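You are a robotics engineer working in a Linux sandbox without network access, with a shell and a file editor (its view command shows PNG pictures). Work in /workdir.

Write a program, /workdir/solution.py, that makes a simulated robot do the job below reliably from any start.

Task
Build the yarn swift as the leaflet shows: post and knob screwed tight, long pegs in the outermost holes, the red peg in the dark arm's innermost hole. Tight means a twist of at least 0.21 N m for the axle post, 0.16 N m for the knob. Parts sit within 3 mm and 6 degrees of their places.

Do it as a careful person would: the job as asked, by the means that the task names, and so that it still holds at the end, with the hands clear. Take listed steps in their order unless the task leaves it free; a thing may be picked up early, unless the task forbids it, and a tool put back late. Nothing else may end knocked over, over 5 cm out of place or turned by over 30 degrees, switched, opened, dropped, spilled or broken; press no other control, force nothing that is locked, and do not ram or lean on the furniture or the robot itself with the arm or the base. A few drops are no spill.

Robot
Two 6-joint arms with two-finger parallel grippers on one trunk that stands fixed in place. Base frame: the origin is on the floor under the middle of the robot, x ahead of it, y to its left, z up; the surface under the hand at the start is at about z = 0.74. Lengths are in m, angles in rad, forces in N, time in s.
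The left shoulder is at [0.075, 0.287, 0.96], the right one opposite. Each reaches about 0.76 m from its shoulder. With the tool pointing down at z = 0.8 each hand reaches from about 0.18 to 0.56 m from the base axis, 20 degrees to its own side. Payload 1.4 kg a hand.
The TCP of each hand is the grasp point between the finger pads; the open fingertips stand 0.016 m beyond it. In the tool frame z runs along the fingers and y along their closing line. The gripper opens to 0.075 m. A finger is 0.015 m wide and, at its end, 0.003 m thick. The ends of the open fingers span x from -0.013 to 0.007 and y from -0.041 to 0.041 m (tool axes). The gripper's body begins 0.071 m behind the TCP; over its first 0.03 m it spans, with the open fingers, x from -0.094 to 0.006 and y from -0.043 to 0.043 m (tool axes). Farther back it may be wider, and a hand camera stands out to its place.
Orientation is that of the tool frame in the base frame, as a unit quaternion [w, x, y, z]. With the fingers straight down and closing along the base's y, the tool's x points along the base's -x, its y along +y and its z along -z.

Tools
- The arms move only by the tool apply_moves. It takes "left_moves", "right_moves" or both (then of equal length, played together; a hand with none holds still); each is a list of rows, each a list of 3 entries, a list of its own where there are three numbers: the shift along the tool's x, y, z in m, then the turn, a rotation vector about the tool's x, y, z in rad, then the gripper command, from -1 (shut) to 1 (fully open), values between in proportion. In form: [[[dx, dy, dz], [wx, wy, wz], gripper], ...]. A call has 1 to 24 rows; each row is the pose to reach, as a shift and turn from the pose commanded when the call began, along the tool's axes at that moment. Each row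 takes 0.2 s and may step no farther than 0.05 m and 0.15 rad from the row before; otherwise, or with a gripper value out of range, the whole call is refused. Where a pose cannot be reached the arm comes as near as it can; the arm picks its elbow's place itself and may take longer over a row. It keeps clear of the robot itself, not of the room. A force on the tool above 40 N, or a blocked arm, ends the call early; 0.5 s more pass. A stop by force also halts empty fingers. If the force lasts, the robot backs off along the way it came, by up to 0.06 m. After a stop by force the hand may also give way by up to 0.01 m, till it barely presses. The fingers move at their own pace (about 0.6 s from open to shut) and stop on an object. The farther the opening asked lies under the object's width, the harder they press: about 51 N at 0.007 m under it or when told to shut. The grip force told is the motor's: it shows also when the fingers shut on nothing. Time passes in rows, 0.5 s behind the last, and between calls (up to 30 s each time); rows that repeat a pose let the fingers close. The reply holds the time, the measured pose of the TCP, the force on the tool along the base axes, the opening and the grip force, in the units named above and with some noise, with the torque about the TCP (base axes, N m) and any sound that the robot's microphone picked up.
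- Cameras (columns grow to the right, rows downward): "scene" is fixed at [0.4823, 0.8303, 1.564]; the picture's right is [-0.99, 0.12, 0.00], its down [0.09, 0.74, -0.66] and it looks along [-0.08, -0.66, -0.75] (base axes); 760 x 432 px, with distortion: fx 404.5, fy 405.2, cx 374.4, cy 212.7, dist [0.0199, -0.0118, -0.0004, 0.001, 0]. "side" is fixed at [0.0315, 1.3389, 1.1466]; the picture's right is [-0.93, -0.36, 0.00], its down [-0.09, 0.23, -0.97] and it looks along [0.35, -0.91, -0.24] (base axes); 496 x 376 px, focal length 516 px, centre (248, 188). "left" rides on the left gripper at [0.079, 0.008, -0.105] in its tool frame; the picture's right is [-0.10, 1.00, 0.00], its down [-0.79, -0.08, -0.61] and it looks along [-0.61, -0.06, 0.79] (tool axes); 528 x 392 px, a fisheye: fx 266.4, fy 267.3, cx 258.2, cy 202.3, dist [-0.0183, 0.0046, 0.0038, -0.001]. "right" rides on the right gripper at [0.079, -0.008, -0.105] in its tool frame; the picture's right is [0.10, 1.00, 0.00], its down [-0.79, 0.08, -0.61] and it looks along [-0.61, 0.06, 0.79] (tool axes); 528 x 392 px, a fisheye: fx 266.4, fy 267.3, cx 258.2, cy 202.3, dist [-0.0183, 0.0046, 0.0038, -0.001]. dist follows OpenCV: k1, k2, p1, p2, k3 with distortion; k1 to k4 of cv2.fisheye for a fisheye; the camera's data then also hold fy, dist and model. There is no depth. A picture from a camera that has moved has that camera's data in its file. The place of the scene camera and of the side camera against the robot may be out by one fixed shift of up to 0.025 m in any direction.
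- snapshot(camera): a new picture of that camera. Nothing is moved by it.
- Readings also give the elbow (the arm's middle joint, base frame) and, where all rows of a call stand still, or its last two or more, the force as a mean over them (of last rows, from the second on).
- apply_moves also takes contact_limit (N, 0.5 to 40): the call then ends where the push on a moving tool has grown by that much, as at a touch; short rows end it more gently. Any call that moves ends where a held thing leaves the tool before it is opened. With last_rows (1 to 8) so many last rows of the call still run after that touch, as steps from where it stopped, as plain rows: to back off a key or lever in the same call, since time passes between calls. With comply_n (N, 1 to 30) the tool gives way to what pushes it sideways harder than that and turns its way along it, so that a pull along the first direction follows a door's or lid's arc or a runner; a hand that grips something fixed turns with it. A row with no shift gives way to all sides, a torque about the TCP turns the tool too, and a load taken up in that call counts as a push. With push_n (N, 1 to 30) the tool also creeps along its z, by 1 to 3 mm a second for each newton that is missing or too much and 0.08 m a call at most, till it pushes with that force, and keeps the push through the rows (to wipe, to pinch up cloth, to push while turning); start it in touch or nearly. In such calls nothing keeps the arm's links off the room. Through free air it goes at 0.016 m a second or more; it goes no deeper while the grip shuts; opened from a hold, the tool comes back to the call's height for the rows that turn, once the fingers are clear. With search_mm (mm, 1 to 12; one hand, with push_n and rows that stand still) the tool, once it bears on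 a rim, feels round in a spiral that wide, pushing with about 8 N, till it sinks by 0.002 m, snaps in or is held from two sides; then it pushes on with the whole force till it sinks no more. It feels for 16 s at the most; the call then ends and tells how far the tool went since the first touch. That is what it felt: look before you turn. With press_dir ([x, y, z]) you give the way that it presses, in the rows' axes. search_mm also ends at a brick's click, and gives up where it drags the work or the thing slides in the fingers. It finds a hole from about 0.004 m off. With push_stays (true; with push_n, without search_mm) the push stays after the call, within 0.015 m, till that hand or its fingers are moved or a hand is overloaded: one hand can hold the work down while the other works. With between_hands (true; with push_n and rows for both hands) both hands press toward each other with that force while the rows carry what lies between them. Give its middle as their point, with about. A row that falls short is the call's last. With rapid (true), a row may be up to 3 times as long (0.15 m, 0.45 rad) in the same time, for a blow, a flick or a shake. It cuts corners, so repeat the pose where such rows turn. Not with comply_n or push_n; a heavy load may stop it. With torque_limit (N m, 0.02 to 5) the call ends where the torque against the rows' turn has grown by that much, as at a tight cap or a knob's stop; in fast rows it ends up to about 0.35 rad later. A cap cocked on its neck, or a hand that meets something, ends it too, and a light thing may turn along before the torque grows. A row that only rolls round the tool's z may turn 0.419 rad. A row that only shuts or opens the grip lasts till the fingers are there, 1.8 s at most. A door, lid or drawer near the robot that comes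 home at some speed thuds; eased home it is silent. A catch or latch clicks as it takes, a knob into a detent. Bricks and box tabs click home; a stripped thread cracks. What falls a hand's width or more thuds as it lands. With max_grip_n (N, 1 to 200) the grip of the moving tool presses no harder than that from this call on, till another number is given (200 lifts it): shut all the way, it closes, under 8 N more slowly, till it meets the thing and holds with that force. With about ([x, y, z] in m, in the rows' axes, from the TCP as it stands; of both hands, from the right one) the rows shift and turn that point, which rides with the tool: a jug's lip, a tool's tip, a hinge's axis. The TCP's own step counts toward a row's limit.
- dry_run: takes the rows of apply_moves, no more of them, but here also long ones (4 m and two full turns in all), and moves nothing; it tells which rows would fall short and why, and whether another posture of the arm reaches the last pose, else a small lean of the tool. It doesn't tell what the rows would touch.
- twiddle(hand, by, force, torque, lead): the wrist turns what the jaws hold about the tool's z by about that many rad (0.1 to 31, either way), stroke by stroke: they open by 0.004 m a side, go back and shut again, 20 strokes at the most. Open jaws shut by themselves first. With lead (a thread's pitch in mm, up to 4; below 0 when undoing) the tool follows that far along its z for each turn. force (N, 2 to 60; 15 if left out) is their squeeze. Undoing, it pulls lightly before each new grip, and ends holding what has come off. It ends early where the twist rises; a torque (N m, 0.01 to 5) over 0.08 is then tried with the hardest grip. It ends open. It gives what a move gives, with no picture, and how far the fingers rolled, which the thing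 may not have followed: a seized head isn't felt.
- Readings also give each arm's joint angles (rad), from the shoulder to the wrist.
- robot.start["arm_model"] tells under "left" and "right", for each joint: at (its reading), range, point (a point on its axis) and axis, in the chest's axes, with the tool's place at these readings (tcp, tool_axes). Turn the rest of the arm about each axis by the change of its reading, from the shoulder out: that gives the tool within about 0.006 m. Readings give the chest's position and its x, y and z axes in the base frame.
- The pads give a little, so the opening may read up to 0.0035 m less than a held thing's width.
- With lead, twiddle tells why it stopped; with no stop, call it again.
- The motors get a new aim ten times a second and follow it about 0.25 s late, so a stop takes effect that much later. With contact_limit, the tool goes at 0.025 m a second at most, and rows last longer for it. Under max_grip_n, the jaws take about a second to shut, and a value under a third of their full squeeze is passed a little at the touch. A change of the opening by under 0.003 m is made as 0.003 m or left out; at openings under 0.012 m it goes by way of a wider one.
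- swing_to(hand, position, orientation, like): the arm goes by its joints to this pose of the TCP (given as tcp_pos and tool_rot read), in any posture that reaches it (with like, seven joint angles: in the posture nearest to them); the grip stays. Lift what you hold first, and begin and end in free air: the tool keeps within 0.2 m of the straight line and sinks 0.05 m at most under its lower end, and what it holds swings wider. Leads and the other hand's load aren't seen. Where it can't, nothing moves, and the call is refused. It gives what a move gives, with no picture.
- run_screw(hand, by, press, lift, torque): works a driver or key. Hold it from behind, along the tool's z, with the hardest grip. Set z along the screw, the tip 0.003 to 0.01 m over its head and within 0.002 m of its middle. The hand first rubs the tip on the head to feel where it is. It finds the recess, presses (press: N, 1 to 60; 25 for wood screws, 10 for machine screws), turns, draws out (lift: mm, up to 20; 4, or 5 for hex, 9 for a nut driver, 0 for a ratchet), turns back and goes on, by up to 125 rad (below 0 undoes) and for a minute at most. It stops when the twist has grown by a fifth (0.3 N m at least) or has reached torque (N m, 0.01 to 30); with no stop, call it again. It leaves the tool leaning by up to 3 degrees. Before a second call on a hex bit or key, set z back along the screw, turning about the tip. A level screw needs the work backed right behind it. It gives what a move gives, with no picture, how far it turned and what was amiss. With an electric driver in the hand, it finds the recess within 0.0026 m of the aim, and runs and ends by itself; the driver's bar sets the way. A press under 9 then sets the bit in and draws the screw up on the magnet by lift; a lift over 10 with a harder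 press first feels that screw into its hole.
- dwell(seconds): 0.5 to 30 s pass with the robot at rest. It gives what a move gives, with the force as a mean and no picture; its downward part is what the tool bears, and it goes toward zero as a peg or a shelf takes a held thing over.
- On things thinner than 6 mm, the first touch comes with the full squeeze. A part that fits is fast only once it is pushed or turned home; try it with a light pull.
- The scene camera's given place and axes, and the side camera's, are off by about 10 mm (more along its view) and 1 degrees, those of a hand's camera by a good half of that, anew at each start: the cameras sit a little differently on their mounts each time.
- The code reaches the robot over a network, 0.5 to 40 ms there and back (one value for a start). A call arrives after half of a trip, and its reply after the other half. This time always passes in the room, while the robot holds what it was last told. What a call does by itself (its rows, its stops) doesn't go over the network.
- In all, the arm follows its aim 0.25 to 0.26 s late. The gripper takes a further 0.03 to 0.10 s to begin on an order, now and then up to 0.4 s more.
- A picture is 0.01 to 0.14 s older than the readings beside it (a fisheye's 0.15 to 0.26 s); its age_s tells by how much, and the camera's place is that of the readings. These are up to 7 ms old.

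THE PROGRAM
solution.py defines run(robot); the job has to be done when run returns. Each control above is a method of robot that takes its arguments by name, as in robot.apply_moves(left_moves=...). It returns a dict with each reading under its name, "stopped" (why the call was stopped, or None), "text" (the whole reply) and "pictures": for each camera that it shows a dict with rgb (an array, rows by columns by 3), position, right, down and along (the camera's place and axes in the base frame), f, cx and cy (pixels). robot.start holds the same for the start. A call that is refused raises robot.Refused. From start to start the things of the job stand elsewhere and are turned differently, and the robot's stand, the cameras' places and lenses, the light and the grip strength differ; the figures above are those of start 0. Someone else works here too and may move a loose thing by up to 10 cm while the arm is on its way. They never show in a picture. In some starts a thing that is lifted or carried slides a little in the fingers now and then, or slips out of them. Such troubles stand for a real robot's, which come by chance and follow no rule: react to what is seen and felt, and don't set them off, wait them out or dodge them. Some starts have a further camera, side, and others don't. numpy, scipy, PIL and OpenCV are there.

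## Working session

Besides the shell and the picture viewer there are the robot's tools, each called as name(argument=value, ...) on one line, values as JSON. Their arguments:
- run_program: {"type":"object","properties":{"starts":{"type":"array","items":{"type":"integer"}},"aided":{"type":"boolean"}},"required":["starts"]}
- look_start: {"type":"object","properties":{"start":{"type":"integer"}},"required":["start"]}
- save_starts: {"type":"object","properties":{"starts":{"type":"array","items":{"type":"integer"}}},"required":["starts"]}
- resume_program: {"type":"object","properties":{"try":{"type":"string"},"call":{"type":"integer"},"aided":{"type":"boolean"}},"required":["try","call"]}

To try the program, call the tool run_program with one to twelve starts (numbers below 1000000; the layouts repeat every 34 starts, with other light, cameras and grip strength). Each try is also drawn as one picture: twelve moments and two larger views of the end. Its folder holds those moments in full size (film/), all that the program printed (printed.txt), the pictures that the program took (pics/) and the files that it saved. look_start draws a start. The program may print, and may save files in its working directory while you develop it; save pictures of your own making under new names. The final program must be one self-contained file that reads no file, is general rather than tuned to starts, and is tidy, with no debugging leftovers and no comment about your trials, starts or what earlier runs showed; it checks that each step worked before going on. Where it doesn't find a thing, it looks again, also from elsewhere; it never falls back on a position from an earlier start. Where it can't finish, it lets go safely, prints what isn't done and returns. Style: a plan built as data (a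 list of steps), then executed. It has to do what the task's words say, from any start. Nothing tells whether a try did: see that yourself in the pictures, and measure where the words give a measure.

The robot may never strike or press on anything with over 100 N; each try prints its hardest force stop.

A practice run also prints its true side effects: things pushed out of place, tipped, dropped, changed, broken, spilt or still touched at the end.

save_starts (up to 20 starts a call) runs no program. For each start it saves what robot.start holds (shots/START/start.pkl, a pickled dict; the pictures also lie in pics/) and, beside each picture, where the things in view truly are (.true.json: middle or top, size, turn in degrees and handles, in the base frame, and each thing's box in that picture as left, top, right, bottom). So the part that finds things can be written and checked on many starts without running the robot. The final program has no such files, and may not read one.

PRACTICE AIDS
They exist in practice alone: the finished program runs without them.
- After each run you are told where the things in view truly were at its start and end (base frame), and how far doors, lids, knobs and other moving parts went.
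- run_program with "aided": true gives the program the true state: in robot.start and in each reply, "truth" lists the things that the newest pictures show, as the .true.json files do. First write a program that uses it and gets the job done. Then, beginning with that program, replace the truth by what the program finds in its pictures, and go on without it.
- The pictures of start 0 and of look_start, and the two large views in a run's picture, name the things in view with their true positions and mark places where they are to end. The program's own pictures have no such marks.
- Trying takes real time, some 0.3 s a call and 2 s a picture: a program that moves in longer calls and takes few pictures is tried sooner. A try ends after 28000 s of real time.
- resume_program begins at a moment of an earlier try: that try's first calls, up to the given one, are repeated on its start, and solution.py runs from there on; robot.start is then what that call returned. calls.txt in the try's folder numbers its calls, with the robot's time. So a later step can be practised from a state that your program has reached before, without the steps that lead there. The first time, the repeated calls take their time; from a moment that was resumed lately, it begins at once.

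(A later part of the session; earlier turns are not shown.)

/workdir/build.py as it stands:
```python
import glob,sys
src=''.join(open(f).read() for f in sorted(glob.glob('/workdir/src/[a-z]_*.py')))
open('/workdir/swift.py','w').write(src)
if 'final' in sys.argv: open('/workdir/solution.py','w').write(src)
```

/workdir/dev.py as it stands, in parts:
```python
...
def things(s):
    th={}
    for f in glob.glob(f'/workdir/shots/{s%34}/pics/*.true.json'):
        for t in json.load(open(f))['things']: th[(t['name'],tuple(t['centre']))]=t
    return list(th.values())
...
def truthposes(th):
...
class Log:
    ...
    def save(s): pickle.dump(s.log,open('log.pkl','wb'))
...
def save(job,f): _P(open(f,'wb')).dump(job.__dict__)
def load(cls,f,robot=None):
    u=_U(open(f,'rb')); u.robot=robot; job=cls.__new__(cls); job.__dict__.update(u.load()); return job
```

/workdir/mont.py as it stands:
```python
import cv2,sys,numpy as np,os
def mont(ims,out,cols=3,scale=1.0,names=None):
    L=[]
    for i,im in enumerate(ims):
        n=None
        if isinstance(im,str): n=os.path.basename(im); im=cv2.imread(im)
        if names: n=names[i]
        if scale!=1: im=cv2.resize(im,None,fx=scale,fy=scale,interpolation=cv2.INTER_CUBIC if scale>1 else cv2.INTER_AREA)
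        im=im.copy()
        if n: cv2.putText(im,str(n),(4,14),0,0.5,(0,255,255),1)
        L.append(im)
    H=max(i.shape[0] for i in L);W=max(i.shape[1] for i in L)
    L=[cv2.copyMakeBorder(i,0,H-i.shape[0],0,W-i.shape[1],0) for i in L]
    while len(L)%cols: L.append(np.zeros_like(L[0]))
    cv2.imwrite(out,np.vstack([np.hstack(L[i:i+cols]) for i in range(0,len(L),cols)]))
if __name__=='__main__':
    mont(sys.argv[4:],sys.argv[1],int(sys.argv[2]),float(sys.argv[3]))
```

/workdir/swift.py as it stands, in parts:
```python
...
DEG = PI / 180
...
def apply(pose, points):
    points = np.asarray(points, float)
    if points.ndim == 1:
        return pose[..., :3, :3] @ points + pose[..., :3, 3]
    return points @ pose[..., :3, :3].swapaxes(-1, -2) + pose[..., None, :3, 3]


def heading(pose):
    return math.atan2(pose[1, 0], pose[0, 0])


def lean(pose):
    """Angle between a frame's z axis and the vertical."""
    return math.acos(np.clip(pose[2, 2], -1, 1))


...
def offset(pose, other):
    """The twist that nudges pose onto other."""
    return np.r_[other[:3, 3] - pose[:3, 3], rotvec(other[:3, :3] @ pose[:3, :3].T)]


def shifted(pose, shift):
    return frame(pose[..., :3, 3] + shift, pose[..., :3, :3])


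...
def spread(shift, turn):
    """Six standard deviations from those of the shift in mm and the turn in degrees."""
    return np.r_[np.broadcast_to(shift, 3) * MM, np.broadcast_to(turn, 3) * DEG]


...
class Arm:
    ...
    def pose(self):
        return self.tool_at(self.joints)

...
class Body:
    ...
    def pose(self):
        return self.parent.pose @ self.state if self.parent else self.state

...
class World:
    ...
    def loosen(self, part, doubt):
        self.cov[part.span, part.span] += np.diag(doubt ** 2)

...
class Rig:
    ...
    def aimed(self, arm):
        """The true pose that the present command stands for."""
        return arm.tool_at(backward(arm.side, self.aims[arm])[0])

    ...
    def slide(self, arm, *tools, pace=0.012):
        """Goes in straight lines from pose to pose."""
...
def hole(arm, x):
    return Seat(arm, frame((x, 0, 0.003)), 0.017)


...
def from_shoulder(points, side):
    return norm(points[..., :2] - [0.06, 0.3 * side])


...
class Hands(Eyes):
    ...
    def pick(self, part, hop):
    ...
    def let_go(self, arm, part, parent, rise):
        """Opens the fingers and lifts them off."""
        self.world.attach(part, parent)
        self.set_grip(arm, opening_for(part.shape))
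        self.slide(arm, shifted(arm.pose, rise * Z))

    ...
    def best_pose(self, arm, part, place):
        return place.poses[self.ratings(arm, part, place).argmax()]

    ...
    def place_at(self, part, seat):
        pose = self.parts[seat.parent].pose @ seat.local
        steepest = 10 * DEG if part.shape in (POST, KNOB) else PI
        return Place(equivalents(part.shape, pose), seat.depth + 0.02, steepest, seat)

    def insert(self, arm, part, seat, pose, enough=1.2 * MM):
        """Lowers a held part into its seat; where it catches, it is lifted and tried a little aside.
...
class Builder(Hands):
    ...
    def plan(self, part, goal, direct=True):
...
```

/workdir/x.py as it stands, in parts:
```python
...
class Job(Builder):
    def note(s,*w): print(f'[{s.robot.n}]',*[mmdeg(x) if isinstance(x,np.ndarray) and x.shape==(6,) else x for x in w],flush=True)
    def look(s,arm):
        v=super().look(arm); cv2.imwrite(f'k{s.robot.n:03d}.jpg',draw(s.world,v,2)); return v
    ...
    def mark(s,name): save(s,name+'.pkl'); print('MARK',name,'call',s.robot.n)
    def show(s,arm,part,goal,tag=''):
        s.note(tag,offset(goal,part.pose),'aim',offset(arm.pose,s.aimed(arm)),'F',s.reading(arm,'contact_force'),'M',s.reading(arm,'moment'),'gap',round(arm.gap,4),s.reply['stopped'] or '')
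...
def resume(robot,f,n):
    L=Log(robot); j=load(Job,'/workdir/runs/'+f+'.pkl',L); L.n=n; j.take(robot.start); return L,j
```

```bash
cd /workdir; cut -c1-220 runs/020_start0/printed.txt | head -120; ls runs/020_start0 | head -80; cat start0/pics/000_scene.json | head -50
```

```text
[145] lower [-0.6  0.8  5.6 -0.1 -0.   0.2] [0. 0. 0.]
[148] stroke 0 3.912907618304928 0.05 -0.0038978037928417697 [-1.9 -0.5 10.9]
[148] twists [0, 0] [-1.9 -0.5 10.9]
[158] stroke 1 3.9041781007003777 0.02 -0.0015245145012374728 [-3.1  0.7 13.6]
[158] twists [0, 0] [-3.1  0.7 13.6]
[168] stroke 2 3.9208858345361763 0.08 -0.0023735140823868406 [-2.7  0.5 10.6]
[168] twists [0, 0] [-2.7  0.5 10.6]
[178] stroke 3 3.9165385038894636 0.04 -0.0028082568363665406 [-1.8 -1.  12. ]
[178] twists [0, 0] [-1.8 -1.  12. ]
[188] stroke 4 3.9196703290517894 0.04 -0.0034786046509682755 [-0.7 -1.3 10.2]
[188] twists [0, 0] [-0.7 -1.3 10.2]
[198] stroke 5 3.9102693259838137 0.03 -0.004120870295428958 [-2.5 -0.1 11.7]
[198] twists [0, 0] [-2.5 -0.1 11.7]
[207] stroke 6 1.5533663687485804 -0.04 -0.00312560441520926 [ 1.  -1.   0.1]
[216] twists [0.0, 0.0, 0.08, 0.25, 0.22, 0.3, 0.26, 0.29, 0.33, 0.33, 0.4] [ 0.5 -1.2 15.7]
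[220] seat post [ 0.2  0.1 -1.1  0.4 -0.  -0. ]
MARK post call 220
[220] hop washer 1 right [0.001 0.004 0.019] 2.6179938779914966 [0.384 0.132 0.809]
[238] lower [-0.3  0.4 47.   0.3 -0.3  0.1] [0. 0. 0.]
[239] lower [-0.1  0.8 43.9  0.5 -0.4  0.1] [0. 0. 0.]
[240] lower [-0.3  0.5 38.9  0.6 -0.4  0.1] [0. 0. 0.]
[241] lower [-0.2  1.  37.5  0.8 -0.7  0. ] [0. 0. 0.]
[244] lower [-0.4  0.6 37.5  0.6 -0.5 -0.1] [0. 0. 0.]
[247] lower [-0.6  0.5 37.5  0.5 -0.4  0.1] [0. 0. 0.]
[250] lower [ 0.2  0.9 38.1  0.4 -0.4  0. ] [0.001 0.    0.   ]
[253] lower [-0.1  0.4 33.6  0.3 -0.3  0. ] [-0.001  0.001  0.   ]
[254] lower [-0.1  0.6 29.9  0.5 -0.4  0. ] [-0.001  0.001  0.   ]
[255] lower [-0.1  0.6 24.6  0.3 -0.2 -0.1] [-0.001  0.001  0.   ]
[256] lower [ 0.   0.6 20.   0.3 -0.2 -0.1] [-0.001  0.001  0.   ]
[257] lower [ 0.3  0.8 16.   0.4 -0.3 -0.1] [-0.001  0.001  0.   ]
[258] lower [ 0.3  0.7 11.2  0.4 -0.3 -0.1] [-0.001  0.001  0.   ]
[259] lower [ 0.2  0.7  7.7  0.6 -0.4 -0.1] [-0.001  0.001  0.   ]
[260] lower [ 0.1  0.3  2.8  0.5 -0.4 -0.1] [-0.001  0.001  0.   ]
[261] lower [ 0.6  0.7  1.4  0.6 -0.5 -0.1] [-0.001  0.001  0.   ]
[265] seat washer 1 [-0.2  0.4  1.1  0.3  0.2 -0. ]
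MARK washer 1 call 265
[265] hop dark arm left [-0.003 -0.     0.02 ] 2.879793265790648 [0.384 0.132 0.817]
[281] lower [-0.5  0.1 33.6  0.2 -0.3  0. ] [0. 0. 0.]
[282] lower [ 0.1 -0.1 25.   0.1 -0.5  0. ] [0. 0. 0.]
[283] lower [ 0.  -0.  17.3  0.1 -0.5  0. ] [0. 0. 0.]
[284] lower [-0.4  0.   9.1  0.1 -0.6  0.1] [0. 0. 0.]
[285] lower [ 0.2 -0.1  1.1  0.1 -0.6  0.1] [0. 0. 0.]
[288] seat dark arm [-0.  -0.1  0.7  0.1  0.1 -0. ]
MARK dark arm call 288
[288] hop light arm left [-0.038 -0.     0.02 ] 2.8797932657906404 [0.384 0.132 0.817]
[304] lower [-0.4  0.1 24.4  0.1 -0.2 -0. ] [0. 0. 0.]
[305] lower [-0.4  0.3 15.6  0.1 -0.3 -0. ] [0. 0. 0.]
[306] lower [-0.4  0.4  4.7  0.1 -0.3 -0. ] [0. 0. 0.]
[307] lower [ 0.2  0.1  0.4  0.  -0.4 -0. ] [0. 0. 0.]
[310] seat light arm [-0.   0.5  0.6  0.4 -0.3 -0.3]
MARK light arm call 310
[310] hop washer 2 left [-0.002  0.004  0.019] 2.6179938779914984 [0.384 0.132 0.837]
[326] lower [ 0.3 -0.8 16.8 -0.1 -0.2  0. ] [0. 0. 0.]
[327] lower [ 0.1 -0.2  5.5 -0.1 -0.2 -0. ] [0. 0. 0.]
[328] lower [ 0.8 -0.1  0.3 -0.  -0.3  0. ] [0. 0. 0.]
[331] seat washer 2 [-0.4  0.3  0.6  0.6  0.   0.1]
MARK washer 2 call 331
[331] hop knob left [-0.003  0.     0.018] 3.141592653589793 [0.384 0.132 0.845]
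[347] lower [ 0.2 -0.1  8.5  0.2  0.   0.2] [0. 0. 0.]
[350] stroke 0 3.656053163280961 0.08 -0.0016757595992020757 [ 1.2 -1.2 12.1]
[350] twists [0, 0] [ 1.2 -1.2 12.1]
[360] stroke 1 3.655165113638298 0.08 -0.004579243734641025 [-0.4 -1.8  7.8]
[360] twists [0, 0] [-0.4 -1.8  7.8]
[370] stroke 2 3.6537854003051127 0.03 -0.004996631462257928 [-2.6  0.5  7.2]
[370] twists [0, 0] [-2.6  0.5  7.2]
[380] stroke 3 3.6541614363841273 0.06 -0.004213667508844776 [-1.8  0.4  9.8]
[380] twists [0, 0] [-1.8  0.4  9.8]
[390] stroke 4 3.6561721937621545 0.06 -0.004937656755680697 [-2.8  0.6  6.5]
[390] twists [0, 0] [-2.8  0.6  6.5]
[400] stroke 5 3.657630728524616 0.09 -0.0034464428378102596 [-0.8 -0.4 10.2]
[400] twists [0, 0] [-0.8 -0.4 10.2]
[410] stroke 6 3.6529907618174287 0.06 -0.004110567074492755 [ 2.  -1.7  9.4]
[410] twists [0, 0] [ 2.  -1.7  9.4]
[420] stroke 7 3.6526826985237815 0.1 -0.004461300759910802 [ 0.2 -1.4  9.8]
[420] twists [0, 0] [ 0.2 -1.4  9.8]
[430] stroke 8 3.6584754251829414 0.09 -0.004342534771460738 [-2.2  0.8  6.8]
[430] twists [0, 0] [-2.2  0.8  6.8]
[440] stroke 9 3.6543377383066016 0.07 -0.004476936148798849 [ 0.2  0.1 10.6]
[440] twists [0, 0] [ 0.2  0.1 10.6]
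[449] stroke 10 0.7869320289547856 -0.12 -0.002323637253435651 [ 1.9 -0.9  0.5]
[463] twists [0.0, 0.0, 0.14, 0.11, 0.2, 0.23, 0.28, 0.24, 0.24, 0.27, 0.25, 0.27, 0.32, 0.27, 0.34, 0.39] [ 0.2  0.5 13.5]
[467] ASTRAY base dict_values([(np.float64(0.5768353411587904), np.float64(85.17322515603533))]) (np.float32(0.00096413086), np.float64(1.0))
[467]    -> [0.382 0.133 0.74 ]
[467] seat knob [ 0.3  0.1  1.5  0.   0.4 -0. ]
MARK knob call 467
calls.txt
dark arm.pkl
film
film.png
k141.jpg
k144.jpg
k153.jpg
k163.jpg
k173.jpg
k183.jpg
k193.jpg
k203.jpg
k220.jpg
k224.jpg
k226.jpg
k231.jpg
k234.jpg
k237.jpg
k242.jpg
k245.jpg
k248.jpg
k251.jpg
k262.jpg
k265.jpg
k268.jpg
k270.jpg
k275.jpg
k277.jpg
k280.jpg
k288.jpg
k290.jpg
k292.jpg
k297.jpg
k300.jpg
k303.jpg
k310.jpg
k312.jpg
k314.jpg
k319.jpg
k322.jpg
k325.jpg
k331.jpg
k333.jpg
k335.jpg
k340.jpg
k343.jpg
k346.jpg
k355.jpg
k365.jpg
k375.jpg
k385.jpg
k395.jpg
k405.jpg
k415.jpg
k425.jpg
k435.jpg
k445.jpg
k467.jpg
knob.pkl
light arm.pkl
log.pkl
pics
post.pkl
printed.txt
solution.py
washer 1.pkl
washer 2.pkl
{"position": [0.4823, 0.8303, 1.564], "right": [-0.9925, 0.1222, 0.0], "down": [0.0913, 0.7415, -0.6647], "along": [-0.0813, -0.6597, -0.7471], "f": 404.5, "cx": 374.4, "cy": 212.7, "fy": 405.2, "dist": [0.0199, -0.0118, -0.0004, 0.001, 0], "model": "radial", "age_s": 0.046}
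```

View /workdir/runs/020_start0/film.png

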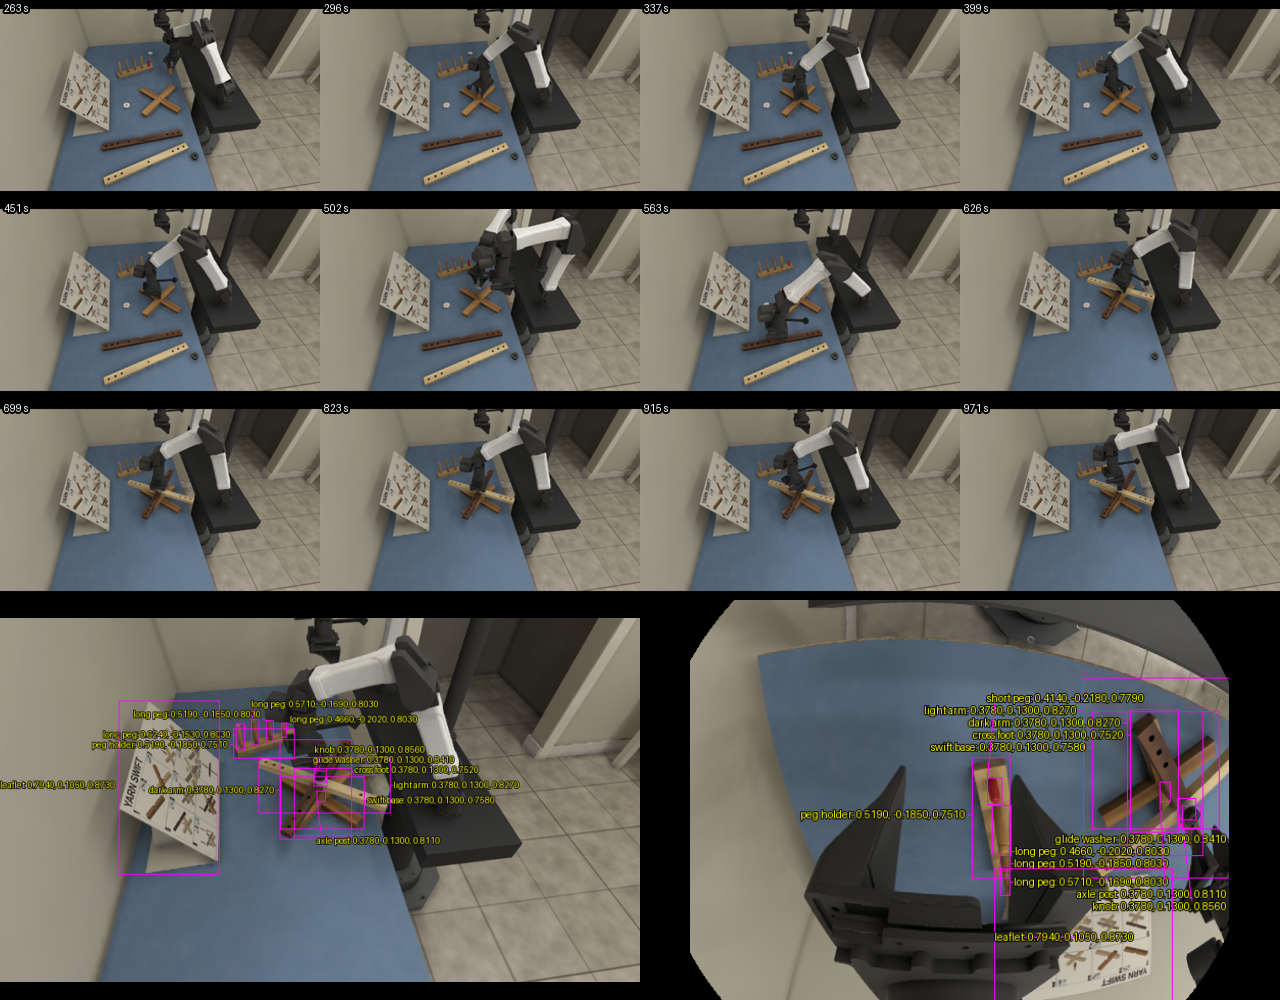

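```bash
cd /workdir; export OMP_NUM_THREADS=1 OPENBLAS_NUM_THREADS=1; python3 build.py; python3 - <<'E'
from x import *
for m in ('post','dark arm','washer 2','knob'):
    j=load(Job,f'runs/020_start0/{m}.pkl')
    print(m,{n:round(heading(p.pose)/DEG,1) for n,p in j.parts.items() if n in('base','post','dark arm','light arm')})
for n,p in j.parts.items(): print(n,p.pose[:3,3],round(heading(p.pose)/DEG))
for s in range(34):
    T=truthposes(things(s)); print(s,T['holder'][:2,3],round(heading(T['holder'])/DEG),T['red peg'][:2,3],end=' | ')
E
cat > solution.py <<'E'
import sys; sys.path.insert(0,'/workdir')
from x import *
def run(robot):
    L,j=resume(robot,'020_start0/knob',467)
    try:
        w=j.world; dark=j.parts['dark arm']; w.loosen(dark,spread(0,(0,0,3)))
        part=j.parts['long peg 2']; a=j.arms[1]
        xs=[x for x in (.19,-.19)]; x=min(xs,key=lambda x:from_shoulder(apply(dark.pose,x*X),-1)); seat=hole('dark arm',x)
        goal=j.place_at(part,seat); hop=j.plan(part,goal); j.note('hop',hop.arm.name,hop.grasp[:3,3],lean(hop.grasp),hop.place is goal)
        j.pick(part,hop); j.mark('peg'); a=hop.arm
        local=j.insert(a,part,seat,j.best_pose(a,part,j.place_at(part,seat))); j.show(a,part,dark.pose@local,'in')
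        for k in range(6):
            j.slide(a,shifted(j.aimed(a),-.003*Z),pace=.001); j.show(a,part,dark.pose@local,'push'); print(j.reply['text'][-200:] if 'lick' in j.reply['text'] else '')
        j.slide(a,shifted(a.pose,.002*Z),pace=.004); j.let_go(a,part,dark,.05); w.loosen(part,spread(2,2)); w.loosen(dark,spread(0,(0,0,3))); j.look(a); j.note('seat',offset(local,part.local),heading(dark.pose)/DEG); j.mark('peg in')
    finally: L.save()
E
```

```text
post {'light arm': 16.6, 'dark arm': 4.5, 'base': -43.7, 'post': 61.5}
dark arm {'light arm': 16.6, 'dark arm': 60.6, 'base': -44.6, 'post': 60.6}
washer 2 {'light arm': -29.7, 'dark arm': 60.5, 'base': -44.5, 'post': 60.6}
knob {'light arm': -29.7, 'dark arm': 60.3, 'base': -44.9, 'post': 60.3}
holder [ 0.524 -0.181  0.74 ] 18
light arm [0.381 0.133 0.818] -30
dark arm [0.381 0.133 0.817] 60
base [0.382 0.133 0.74 ] -45
foot [0.382 0.133 0.74 ] 46
knob [0.381 0.133 0.845] 76
washer 1 [0.381 0.133 0.809] 150
washer 2 [0.381 0.133 0.837] 75
post [0.381 0.133 0.764] 60
red peg [ 0.419 -0.215  0.745] 18
long peg 1 [ 0.472 -0.198  0.745] 18
long peg 2 [ 0.524 -0.181  0.745] 18
long peg 3 [ 0.577 -0.164  0.745] 18
long peg 4 [ 0.629 -0.147  0.745] 18
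0 [ 0.519 -0.185] 17 [ 0.414 -0.218] | 1 [ 0.45  -0.169] -20 [ 0.347 -0.132] | 2 [ 0.439 -0.284] -14 [ 0.333 -0.258] | 3 [ 0.417 -0.247] 13 [ 0.31  -0.271] | 4 [ 0.454 -0.15 ] 1 [ 0.344 -0.152] | 5 [ 0.417 -0.22 ] 3 [ 0.307 -0.226] | 6 [ 0.436 -0.158] 9 [ 0.328 -0.175] | 7 [ 0.441 -0.267] 2 [ 0.331 -0.27 ] | 8 [ 0.52  -0.198] 20 [ 0.417 -0.236] | 9 [ 0.279 -0.106] -20 [ 0.175 -0.069] | 10 [ 0.335 -0.292] -5 [ 0.226 -0.282] | 11 [ 0.376 -0.233] 13 [ 0.268 -0.258] | 12 [ 0.395 -0.171] -7 [ 0.285 -0.159] | 13 [ 0.54  -0.209] 0 [ 0.43  -0.209] | 14 [ 0.333 -0.166] 3 [ 0.224 -0.172] | 15 [ 0.544 -0.298] -7 [ 0.435 -0.284] | 16 [ 0.51 -0.2 ] 0 [ 0.4 -0.2] | 17 [ 0.342 -0.126] 11 [ 0.234 -0.147] | 18 [ 0.335 -0.286] 6 [ 0.226 -0.297] | 19 [ 0.315 -0.211] 1 [ 0.205 -0.212] | 20 [ 0.466 -0.099] 17 [ 0.361 -0.132] | 21 [ 0.498 -0.251] -2 [ 0.388 -0.248] | 22 [ 0.366 -0.196] 0 [ 0.256 -0.195] | 23 [ 0.426 -0.212] 9 [ 0.317 -0.229] | 24 [ 0.317 -0.155] 2 [ 0.207 -0.158] | 25 [ 0.496 -0.13 ] 22 [ 0.394 -0.172] | 26 [ 0.407 -0.199] 27 [ 0.308 -0.248] | 27 [ 0.366 -0.073] 6 [ 0.257 -0.085] | 28 [ 0.469 -0.167] -6 [ 0.36  -0.155] | 29 [ 0.322 -0.139] 0 [ 0.212 -0.139] | 30 [ 0.405 -0.237] 8 [ 0.296 -0.253] | 31 [ 0.512 -0.06 ] -4 [ 0.402 -0.052] | 32 [ 0.374 -0.283] 12 [ 0.267 -0.307] | 33 [ 0.388 -0.236] -2 [ 0.278 -0.231] | 
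```

resume_program(try="020_start0", call=467, aided=true)

```text
start 0: the program crashed; ended at 1108 s after 61 calls; force stops 0; side effects: sw peg1 is still touched; picture: runs/021_start0/film.png
truly, at the start (base frame, m): swift base middle [0.398, 0.281, 0.758], turned -166.0 degrees; cross foot middle [0.247, 0.044, 0.752], turned 91.0 degrees; glide washer middle [0.589, 0.14, 0.744], turned 98.0 degrees; glide washer middle [0.385, -0.408, 0.744], turned 55.0 degrees; dark arm middle [0.505, 0.394, 0.75], turned 4.0 degrees; light arm middle [0.489, 0.517, 0.75], turned 16.0 degrees; long peg middle [0.466, -0.202, 0.803], turned -73.0 degrees; long peg middle [0.519, -0.185, 0.803], turned -73.0 degrees; long peg middle [0.571, -0.169, 0.803], turned -73.0 degrees; long peg middle [0.624, -0.153, 0.803], turned -73.0 degrees; short peg middle [0.414, -0.218, 0.779], turned -73.0 degrees; axle post middle [0.399, -0.309, 0.755], turned -166.0 degrees; knob middle [0.343, 0.161, 0.75], turned 155.0 degrees; peg holder middle [0.519, -0.185, 0.751], turned -73.0 degrees
truly, at the end (base frame, m): swift base middle [0.378, 0.13, 0.758], turned 134.0 degrees; cross foot middle [0.378, 0.13, 0.752], turned 45.0 degrees; glide washer middle [0.378, 0.129, 0.841], turned 169.0 degrees; glide washer middle [0.379, 0.13, 0.814], turned -160.0 degrees; dark arm middle [0.378, 0.129, 0.828], turned 57.0 degrees; light arm middle [0.378, 0.13, 0.827], turned -33.0 degrees; long peg middle [0.466, -0.202, 0.803], turned -73.0 degrees; long peg middle [0.274, -0.03, 0.878], turned -33.0 degrees; long peg middle [0.571, -0.169, 0.803], turned -73.0 degrees; long peg middle [0.623, -0.153, 0.803], turned -73.0 degrees; short peg middle [0.413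, -0.218, 0.779], turned -73.0 degrees; axle post middle [0.378, 0.13, 0.811], turned -115.0 degrees; knob middle [0.378, 0.13, 0.856], turned -133.0 degrees; peg holder middle [0.518, -0.186, 0.751], turned -73.0 degrees
[467] hop right [-0.     0.001  0.087] 2.8797932657906364 True
MARK peg call 477
[483] lower [ 0.7 -0.7 12.8  0.1 -0.4  0.2] [0. 0. 0.]
[484] lower [ 0.6 -1.   4.6  0.1 -0.3  0.2] [0. 0. 0.]
[485] lower [ 1.5 -1.   1.8  0.  -0.6  0.2] [0. 0. 0.]
[488] lower [ 0.8 -0.3  1.6 -0.3 -0.6  0.2] [0. 0. 0.]
[491] lower [ 1.2 -0.7  2.  -0.4 -0.7  0.1] [0. 0. 0.]
[494] lower [ 2.4 -1.   2.2 -0.3 -0.9  0.1] [0.001 0.    0.   ]
[497] lower [ 1.8 -0.6  2.1 -0.  -1.   0.1] [-0.001  0.001  0.   ]
[500] lower [ 2.4 -1.1  2.5 -0.2 -1.1 -0. ] [ 0.    -0.001  0.   ]
[503] lower [ 2.1 -0.5  2.2 -0.5 -0.9  0. ] [0.001 0.001 0.   ]
[506] lower [ 2.4 -0.4  2.  -0.2 -1.1 -0.2] [-0.001 -0.     0.   ]
[509] lower [ 1.8 -0.6  1.9 -0.3 -0.8  0.2] [ 0.001 -0.001  0.   ]
[512] lower [ 1.8 -0.4  2.2 -0.2 -1.  -0.1] [-0.     0.001  0.   ]
[515] lower [ 1.6 -0.6  1.8  0.  -1.1  0.1] [-0.001 -0.001  0.   ]
[518] lower [ 2.4 -0.7  2.2 -0.3 -1.1  0.1] [0.002 0.001 0.   ]
[521] lower [ 1.4  0.   2.3 -0.2 -1.1  0. ] [-0.002  0.001  0.   ]
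[524] lower [ 0.6  0.3  2.4 -0.1 -1.   0.5] [ 0.001 -0.002  0.   ]
[527] lower [ 1.5 -0.   2.3 -0.4 -0.9  0.3] [0.001 0.002 0.   ]
Traceback (most recent call last):
  File "solution.py", line 11, in run
    local=j.insert(a,part,seat,j.best_pose(a,part,j.place_at(part,seat))); j.show(a,part,dark.pose@local,'in')
  File "/workdir/swift.py", line 1701, in insert
    raise Trouble(f"the {part.name} doesn't go in")
swift.Trouble: the long peg 2 doesn't go in
```

```bash
cd /workdir; export OMP_NUM_THREADS=1; python3 - <<'E'
from dev import *
L=pickle.load(open('runs/021_start0/log.pkl','rb'))
for i,(n,k,e) in enumerate(L[:28]):
    if 'right_tcp_pos' in e:
        t=[l for l in e['text'].split('\n') if not l.startswith(('left_','right_','chest','time'))]
        tr=[x for x in e.get('truth',[]) if 'peg' in x['name'] and x['centre'][2]>.81]
        print(467+i,n,e['right_tcp_pos'],e['right_contact_force'],e['right_finger_gap'],t[:2],[(x['centre'],x['foot_top_z'],x['tilt']) for x in tr])
    else: print(467+i,n,[ (x['name'],x['centre'],x['foot_top_z'],x['tilt']) for x in e.get('truth',[]) if x['centre'][2]>.81 and ('peg' in x['name'] or 'dark' in x['name'])])
E
python3 - <<'E'
import cv2,sys
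sys.path.insert(0,'/workdir')
from mont import mont
import glob
fs=sorted(glob.glob('/workdir/runs/021_start0/k*.jpg'))[:7]; print(fs)
mont([cv2.imread(f) for f in fs[1:7]],'/workdir/v/a.png',3,.6)
E
```

```text
467 start [0.2675, -0.2871, 1.0017] [0.3, 1.4, -0.7] 0.0598 ['taken'] []
468 apply_moves [0.2675, -0.2871, 1.0017] [0.4, 0.3, 0.1] 0.0598 ["left joints allow a turn about the tool's z of: [2.094, -2.094]"] []
469 apply_moves [0.5223, -0.1972, 0.8958] [-1.0, -0.5, 0.2] 0.0359 ["right joints allow a turn about the tool's z of: [1.047, -0.349]"] []
470 snapshot [('dark arm', [0.378, 0.13, 0.827], [0.817, 0.837], 0)]
471 apply_moves [0.5264, -0.1944, 0.8575] [0.2, 0.0, 1.2] 0.0359 ["right joints allow a turn about the tool's z of: [3.84, -0.349]"] []
472 snapshot [('dark arm', [0.378, 0.13, 0.827], [0.817, 0.837], 0)]
473 apply_moves [0.5204, -0.192, 0.8375] [0.6, -0.2, 1.0] 0.0359 ["right joints allow a turn about the tool's z of: [3.84, -0.349]"] []
474 apply_moves [0.5198, -0.1911, 0.8302] [0.3, -0.8, 1.3] 0.0359 ["right joints allow a turn about the tool's z of: [3.84, -0.349]"] []
475 apply_moves [0.5199, -0.1909, 0.8292] [-0.1, -0.3, 0.3] 0.0145 ["right joints allow a turn about the tool's z of: [3.84, -0.349]"] []
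476 apply_moves [0.5165, -0.1924, 0.8819] [0.3, -0.5, -1.2] 0.0145 ["right joints allow a turn about the tool's z of: [1.222, -0.349]"] [([0.514, -0.186, 0.856], [0.797, 0.914], 1)]
477 snapshot [('dark arm', [0.378, 0.13, 0.827], [0.817, 0.837], 0), ('long peg', [0.514, -0.186, 0.856], [0.797, 0.914], 1)]
478 apply_moves [0.2858, -0.0453, 0.9487] [-0.3, 1.2, 0.0] 0.0145 ["right joints allow a turn about the tool's z of: [3.84, -0.349]"] [([0.275, -0.03, 0.921], [0.863, 0.98], 1)]
479 snapshot [('dark arm', [0.378, 0.13, 0.827], [0.817, 0.837], 0), ('long peg', [0.275, -0.03, 0.921], [0.863, 0.98], 1)]
480 apply_moves [0.2864, -0.0445, 0.9373] [0.2, -0.7, 0.6] 0.0145 ["right joints allow a turn about the tool's z of: [3.84, -0.349]"] [([0.276, -0.029, 0.91], [0.851, 0.969], 1)]
481 apply_moves [0.2834, -0.0435, 0.9283] [0.3, -0.3, -0.1] 0.0145 ["right joints allow a turn about the tool's z of: [3.84, -0.349]"] [([0.274, -0.029, 0.901], [0.842, 0.96], 1)]
482 snapshot [('dark arm', [0.378, 0.13, 0.827], [0.817, 0.837], 0), ('long peg', [0.274, -0.029, 0.901], [0.842, 0.96], 1)]
483 apply_moves [0.2822, -0.0432, 0.9179] [-0.4, -0.7, 1.0] 0.0145 ["right joints allow a turn about the tool's z of: [3.84, -0.349]"] [([0.271, -0.028, 0.891], [0.832, 0.949], 0)]
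484 apply_moves [0.282, -0.0434, 0.9097] [-1.5, -2.2, 1.8] 0.0145 ["right joints allow a turn about the tool's z of: [3.84, -0.349]"] [([0.271, -0.028, 0.883], [0.824, 0.941], 0)]
485 apply_moves [0.2824, -0.0435, 0.907] [-0.1, 0.3, 4.0] 0.0145 ["right joints allow a turn about the tool's z of: [3.84, -0.349]"] [([0.272, -0.029, 0.88], [0.821, 0.938], 1)]
486 snapshot [('dark arm', [0.378, 0.129, 0.828], [0.806, 0.849], 3), ('long peg', [0.272, -0.029, 0.88], [0.821, 0.938], 1)]
487 apply_moves [0.2833, -0.0437, 0.908] [-0.5, -0.8, 2.1] 0.0145 ["right joints allow a turn about the tool's z of: [3.84, -0.349]"] [([0.272, -0.029, 0.881], [0.822, 0.939], 1)]
488 apply_moves [0.2828, -0.0432, 0.9067] [0.1, -0.4, 2.6] 0.0145 ["right joints allow a turn about the tool's z of: [3.84, -0.349]"] [([0.273, -0.029, 0.88], [0.821, 0.938], 1)]
489 snapshot [('dark arm', [0.378, 0.129, 0.828], [0.806, 0.849], 3), ('long peg', [0.273, -0.029, 0.88], [0.821, 0.938], 1)]
490 apply_moves [0.284, -0.0439, 0.9077] [0.5, 0.0, 2.2] 0.0145 ["right joints allow a turn about the tool's z of: [3.84, -0.349]"] [([0.274, -0.029, 0.88], [0.822, 0.939], 1)]
491 apply_moves [0.284, -0.0441, 0.9068] [-0.5, -0.9, 5.0] 0.0145 ["right joints allow a turn about the tool's z of: [3.84, -0.349]"] [([0.274, -0.03, 0.88], [0.821, 0.938], 1)]
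492 snapshot [('dark arm', [0.378, 0.129, 0.828], [0.806, 0.849], 3), ('long peg', [0.274, -0.03, 0.88], [0.821, 0.938], 1)]
493 apply_moves [0.2849, -0.0449, 0.9073] [-0.2, 0.4, 2.0] 0.0145 ["right joints allow a turn about the tool's z of: [3.84, -0.349]"] [([0.274, -0.03, 0.88], [0.822, 0.939], 1)]
494 apply_moves [0.2848, -0.0449, 0.9065] [-0.8, 0.0, 4.6] 0.0145 ["right joints allow a turn about the tool's z of: [3.84, -0.349]"] [([0.274, -0.03, 0.879], [0.821, 0.938], 1)]
['/workdir/runs/021_start0/k470.jpg', '/workdir/runs/021_start0/k472.jpg', '/workdir/runs/021_start0/k477.jpg', '/workdir/runs/021_start0/k479.jpg', '/workdir/runs/021_start0/k482.jpg', '/workdir/runs/021_start0/k486.jpg', '/workdir/runs/021_start0/k489.jpg']
```

View /workdir/v/a.png

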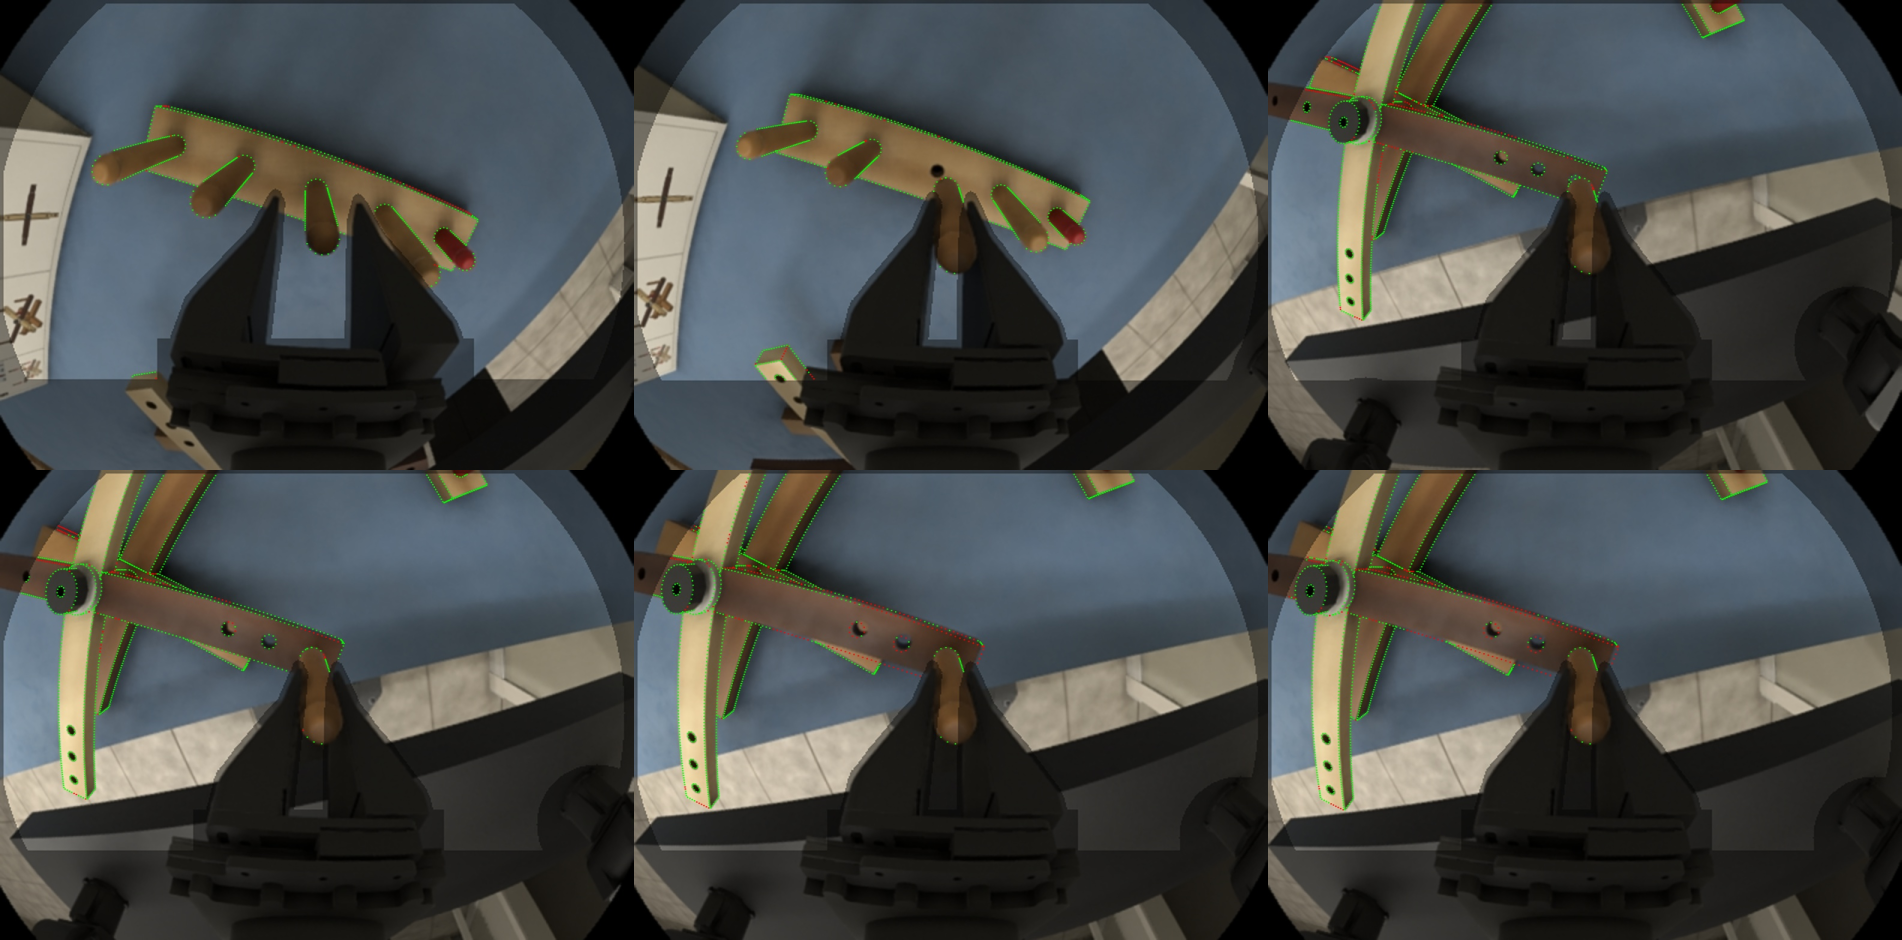

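```bash
cd /workdir; cat > solution.py <<'E'
import sys; sys.path.insert(0,'/workdir')
from x import *
def tr(j,a):
    r=j.robot.snapshot(camera='scene'); print('    ',[(x['name'][:5],x['centre'],x['foot_top_z'],x['tilt'],x['yaw']) for x in r['truth'] if x['name'] in('dark arm','swift base') or x['name']=='long peg' and x['centre'][2]>.81])
def run(robot):
    L,j=resume(robot,'021_start0/peg',477)
    try:
        w=j.world; dark=j.parts['dark arm']
        part=j.parts['long peg 2']; a=j.arms[1]
        xs=[x for x in (.19,-.19)]; x=min(xs,key=lambda x:from_shoulder(apply(dark.pose,x*X),-1)); seat=hole('dark arm',x)
        local=j.insert(a,part,seat,j.best_pose(a,part,j.place_at(part,seat)),.006); j.show(a,part,dark.pose@local,'in'); tr(j,a); j.mark('in')
        for k in range(12):
            j.slide(a,shifted(j.aimed(a),-.003*Z),pace=.001); j.show(a,part,dark.pose@local,'push'); print([l for l in j.reply['text'].split('\n') if not l.startswith(('left','right','chest','time'))]); tr(j,a)
        for k in range(4):
            j.slide(a,shifted(j.aimed(a),.01*Z),pace=.002); j.show(a,part,dark.pose@local,'up'); tr(j,a)
        j.let_go(a,part,dark,.05); tr(j,a); w.loosen(part,spread(2,2)); w.loosen(dark,spread(0,(0,0,3))); j.look(a); j.note('seat',offset(local,part.local),heading(dark.pose)/DEG); j.mark('peg in')
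    finally: L.save()
E
```

```text
(no output)
```

resume_program(try="021_start0", call=477, aided=true)

```text
start 0: the program ran to its end; ended at 1035 s after 44 calls; force stops 0; side effects: none; picture: runs/022_start0/film.png
truly, at the start (base frame, m): swift base middle [0.398, 0.281, 0.758], turned -166.0 degrees; cross foot middle [0.247, 0.044, 0.752], turned 91.0 degrees; glide washer middle [0.589, 0.14, 0.744], turned 98.0 degrees; glide washer middle [0.385, -0.408, 0.744], turned 55.0 degrees; dark arm middle [0.505, 0.394, 0.75], turned 4.0 degrees; light arm middle [0.489, 0.517, 0.75], turned 16.0 degrees; long peg middle [0.466, -0.202, 0.803], turned -73.0 degrees; long peg middle [0.519, -0.185, 0.803], turned -73.0 degrees; long peg middle [0.571, -0.169, 0.803], turned -73.0 degrees; long peg middle [0.624, -0.153, 0.803], turned -73.0 degrees; short peg middle [0.414, -0.218, 0.779], turned -73.0 degrees; axle post middle [0.399, -0.309, 0.755], turned -166.0 degrees; knob middle [0.343, 0.161, 0.75], turned 155.0 degrees; peg holder middle [0.519, -0.185, 0.751], turned -73.0 degrees
truly, at the end (base frame, m): swift base middle [0.378, 0.13, 0.758], turned 134.0 degrees; cross foot middle [0.378, 0.13, 0.752], turned 45.0 degrees; glide washer middle [0.379, 0.13, 0.841], turned 169.0 degrees; dark arm middle [0.379, 0.13, 0.827], turned 56.0 degrees; light arm middle [0.379, 0.13, 0.827], turned -33.0 degrees; long peg middle [0.466, -0.202, 0.803], turned -73.0 degrees; long peg middle [0.274, -0.027, 0.879], turned -34.0 degrees; long peg middle [0.571, -0.169, 0.803], turned -73.0 degrees; long peg middle [0.623, -0.153, 0.803], turned -73.0 degrees; short peg middle [0.413, -0.218, 0.779], turned -73.0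 degrees; axle post middle [0.378, 0.13, 0.811], turned -115.0 degrees; knob middle [0.378, 0.13, 0.856], turned -132.0 degrees; peg holder middle [0.518, -0.186, 0.751], turned -73.0 degrees
[  8.   -4.5 -11.4  -1.   -2.4   0.2] aim [ -8.7   6.7 -18.7   1.3   3.    0.3] F [-1.3  0.1  9.5] M [0.03 0.14 0.02] gap 0.0145 
[]
     [('swift', [0.378, 0.13, 0.758], [0.74, 0.776], 0, 134.0), ('dark ', [0.378, 0.129, 0.828], [0.805, 0.851], 4, 59.0), ('long ', [0.279, -0.032, 0.868], [0.809, 0.927], 3, -34.0)]
[506] push [  9.4  -5.2 -11.7  -1.1  -2.7   0.2] aim [ -9.7   7.4 -21.4   1.5   3.3   0.3] F [-1.2 -1.3 10.3] M [-0.05  0.14  0.02] gap 0.0145 
[]
     [('swift', [0.378, 0.13, 0.758], [0.74, 0.776], 0, 134.0), ('dark ', [0.378, 0.13, 0.828], [0.804, 0.851], 4, 60.0), ('long ', [0.28, -0.033, 0.868], [0.809, 0.927], 3, -34.0)]
[508] push [ 11.4  -6.2 -11.9  -1.3  -3.3   0.1] aim [-10.9   8.4 -24.1   1.7   3.9   0.4] F [-2.7 -1.5 12.1] M [-0.01  0.14  0.06] gap 0.0145 
[]
     [('swift', [0.378, 0.13, 0.758], [0.74, 0.776], 0, 134.0), ('dark ', [0.378, 0.13, 0.828], [0.804, 0.851], 4, 60.0), ('long ', [0.281, -0.033, 0.868], [0.809, 0.926], 4, -34.0)]
[510] up [ 11.8  -6.4 -10.9  -1.3  -3.4   0.1] aim [-11.1   8.5 -15.1   1.8   4.    0.5] F [-0.9 -2.3  6.9] M [-0.05  0.04 -0.02] gap 0.0145 
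     [('swift', [0.378, 0.13, 0.758], [0.74, 0.776], 0, 134.0), ('dark ', [0.378, 0.13, 0.828], [0.805, 0.85], 3, 60.0), ('long ', [0.281, -0.034, 0.868], [0.809, 0.927], 4, -34.0)]
[512] up [ 8.7 -4.6 -9.8 -1.2 -2.4  0.2] aim [-9.9  7.  -6.3  1.7  3.   0.4] F [-0.7 -1.1  2.7] M [-0.04 -0.07 -0.02] gap 0.0145 
     [('swift', [0.378, 0.13, 0.758], [0.74, 0.776], 0, 134.0), ('dark ', [0.378, 0.13, 0.828], [0.806, 0.849], 3, 59.0), ('long ', [0.279, -0.032, 0.869], [0.811, 0.928], 3, -34.0)]
[514] up [ 4.4 -2.  -7.8 -0.7 -1.3  0.2] aim [-6.9  5.2  1.5  1.1  1.9  0.3] F [0.6 0.7 1.3] M [-0.03 -0.05  0.01] gap 0.0145 
     [('swift', [0.378, 0.13, 0.758], [0.74, 0.776], 0, 134.0), ('dark ', [0.378, 0.13, 0.827], [0.808, 0.847], 3, 58.0), ('long ', [0.276, -0.029, 0.871], [0.812, 0.929], 1, -34.0)]
[516] up [ 1.9  0.2  0.7 -0.4 -0.6  0.3] aim [-5.5  3.7  3.   0.9  1.2  0.2] F [-0.1  0.1 -0.6] M [ 0.   -0.04  0.03] gap 0.0145 
     [('swift', [0.378, 0.13, 0.758], [0.74, 0.776], 0, 134.0), ('dark ', [0.379, 0.13, 0.827], [0.817, 0.837], 0, 56.0), ('long ', [0.274, -0.027, 0.879], [0.82, 0.938], 1, -34.0)]
     [('swift', [0.378, 0.13, 0.758], [0.74, 0.776], 0, 134.0), ('dark ', [0.379, 0.13, 0.827], [0.817, 0.837], 0, 56.0), ('long ', [0.274, -0.027, 0.879], [0.82, 0.938], 1, -34.0)]
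[521] seat [ 0.6  1.2  1.3 -0.3  0.3  0.3] 57.510934098736314
MARK peg in call 521
```

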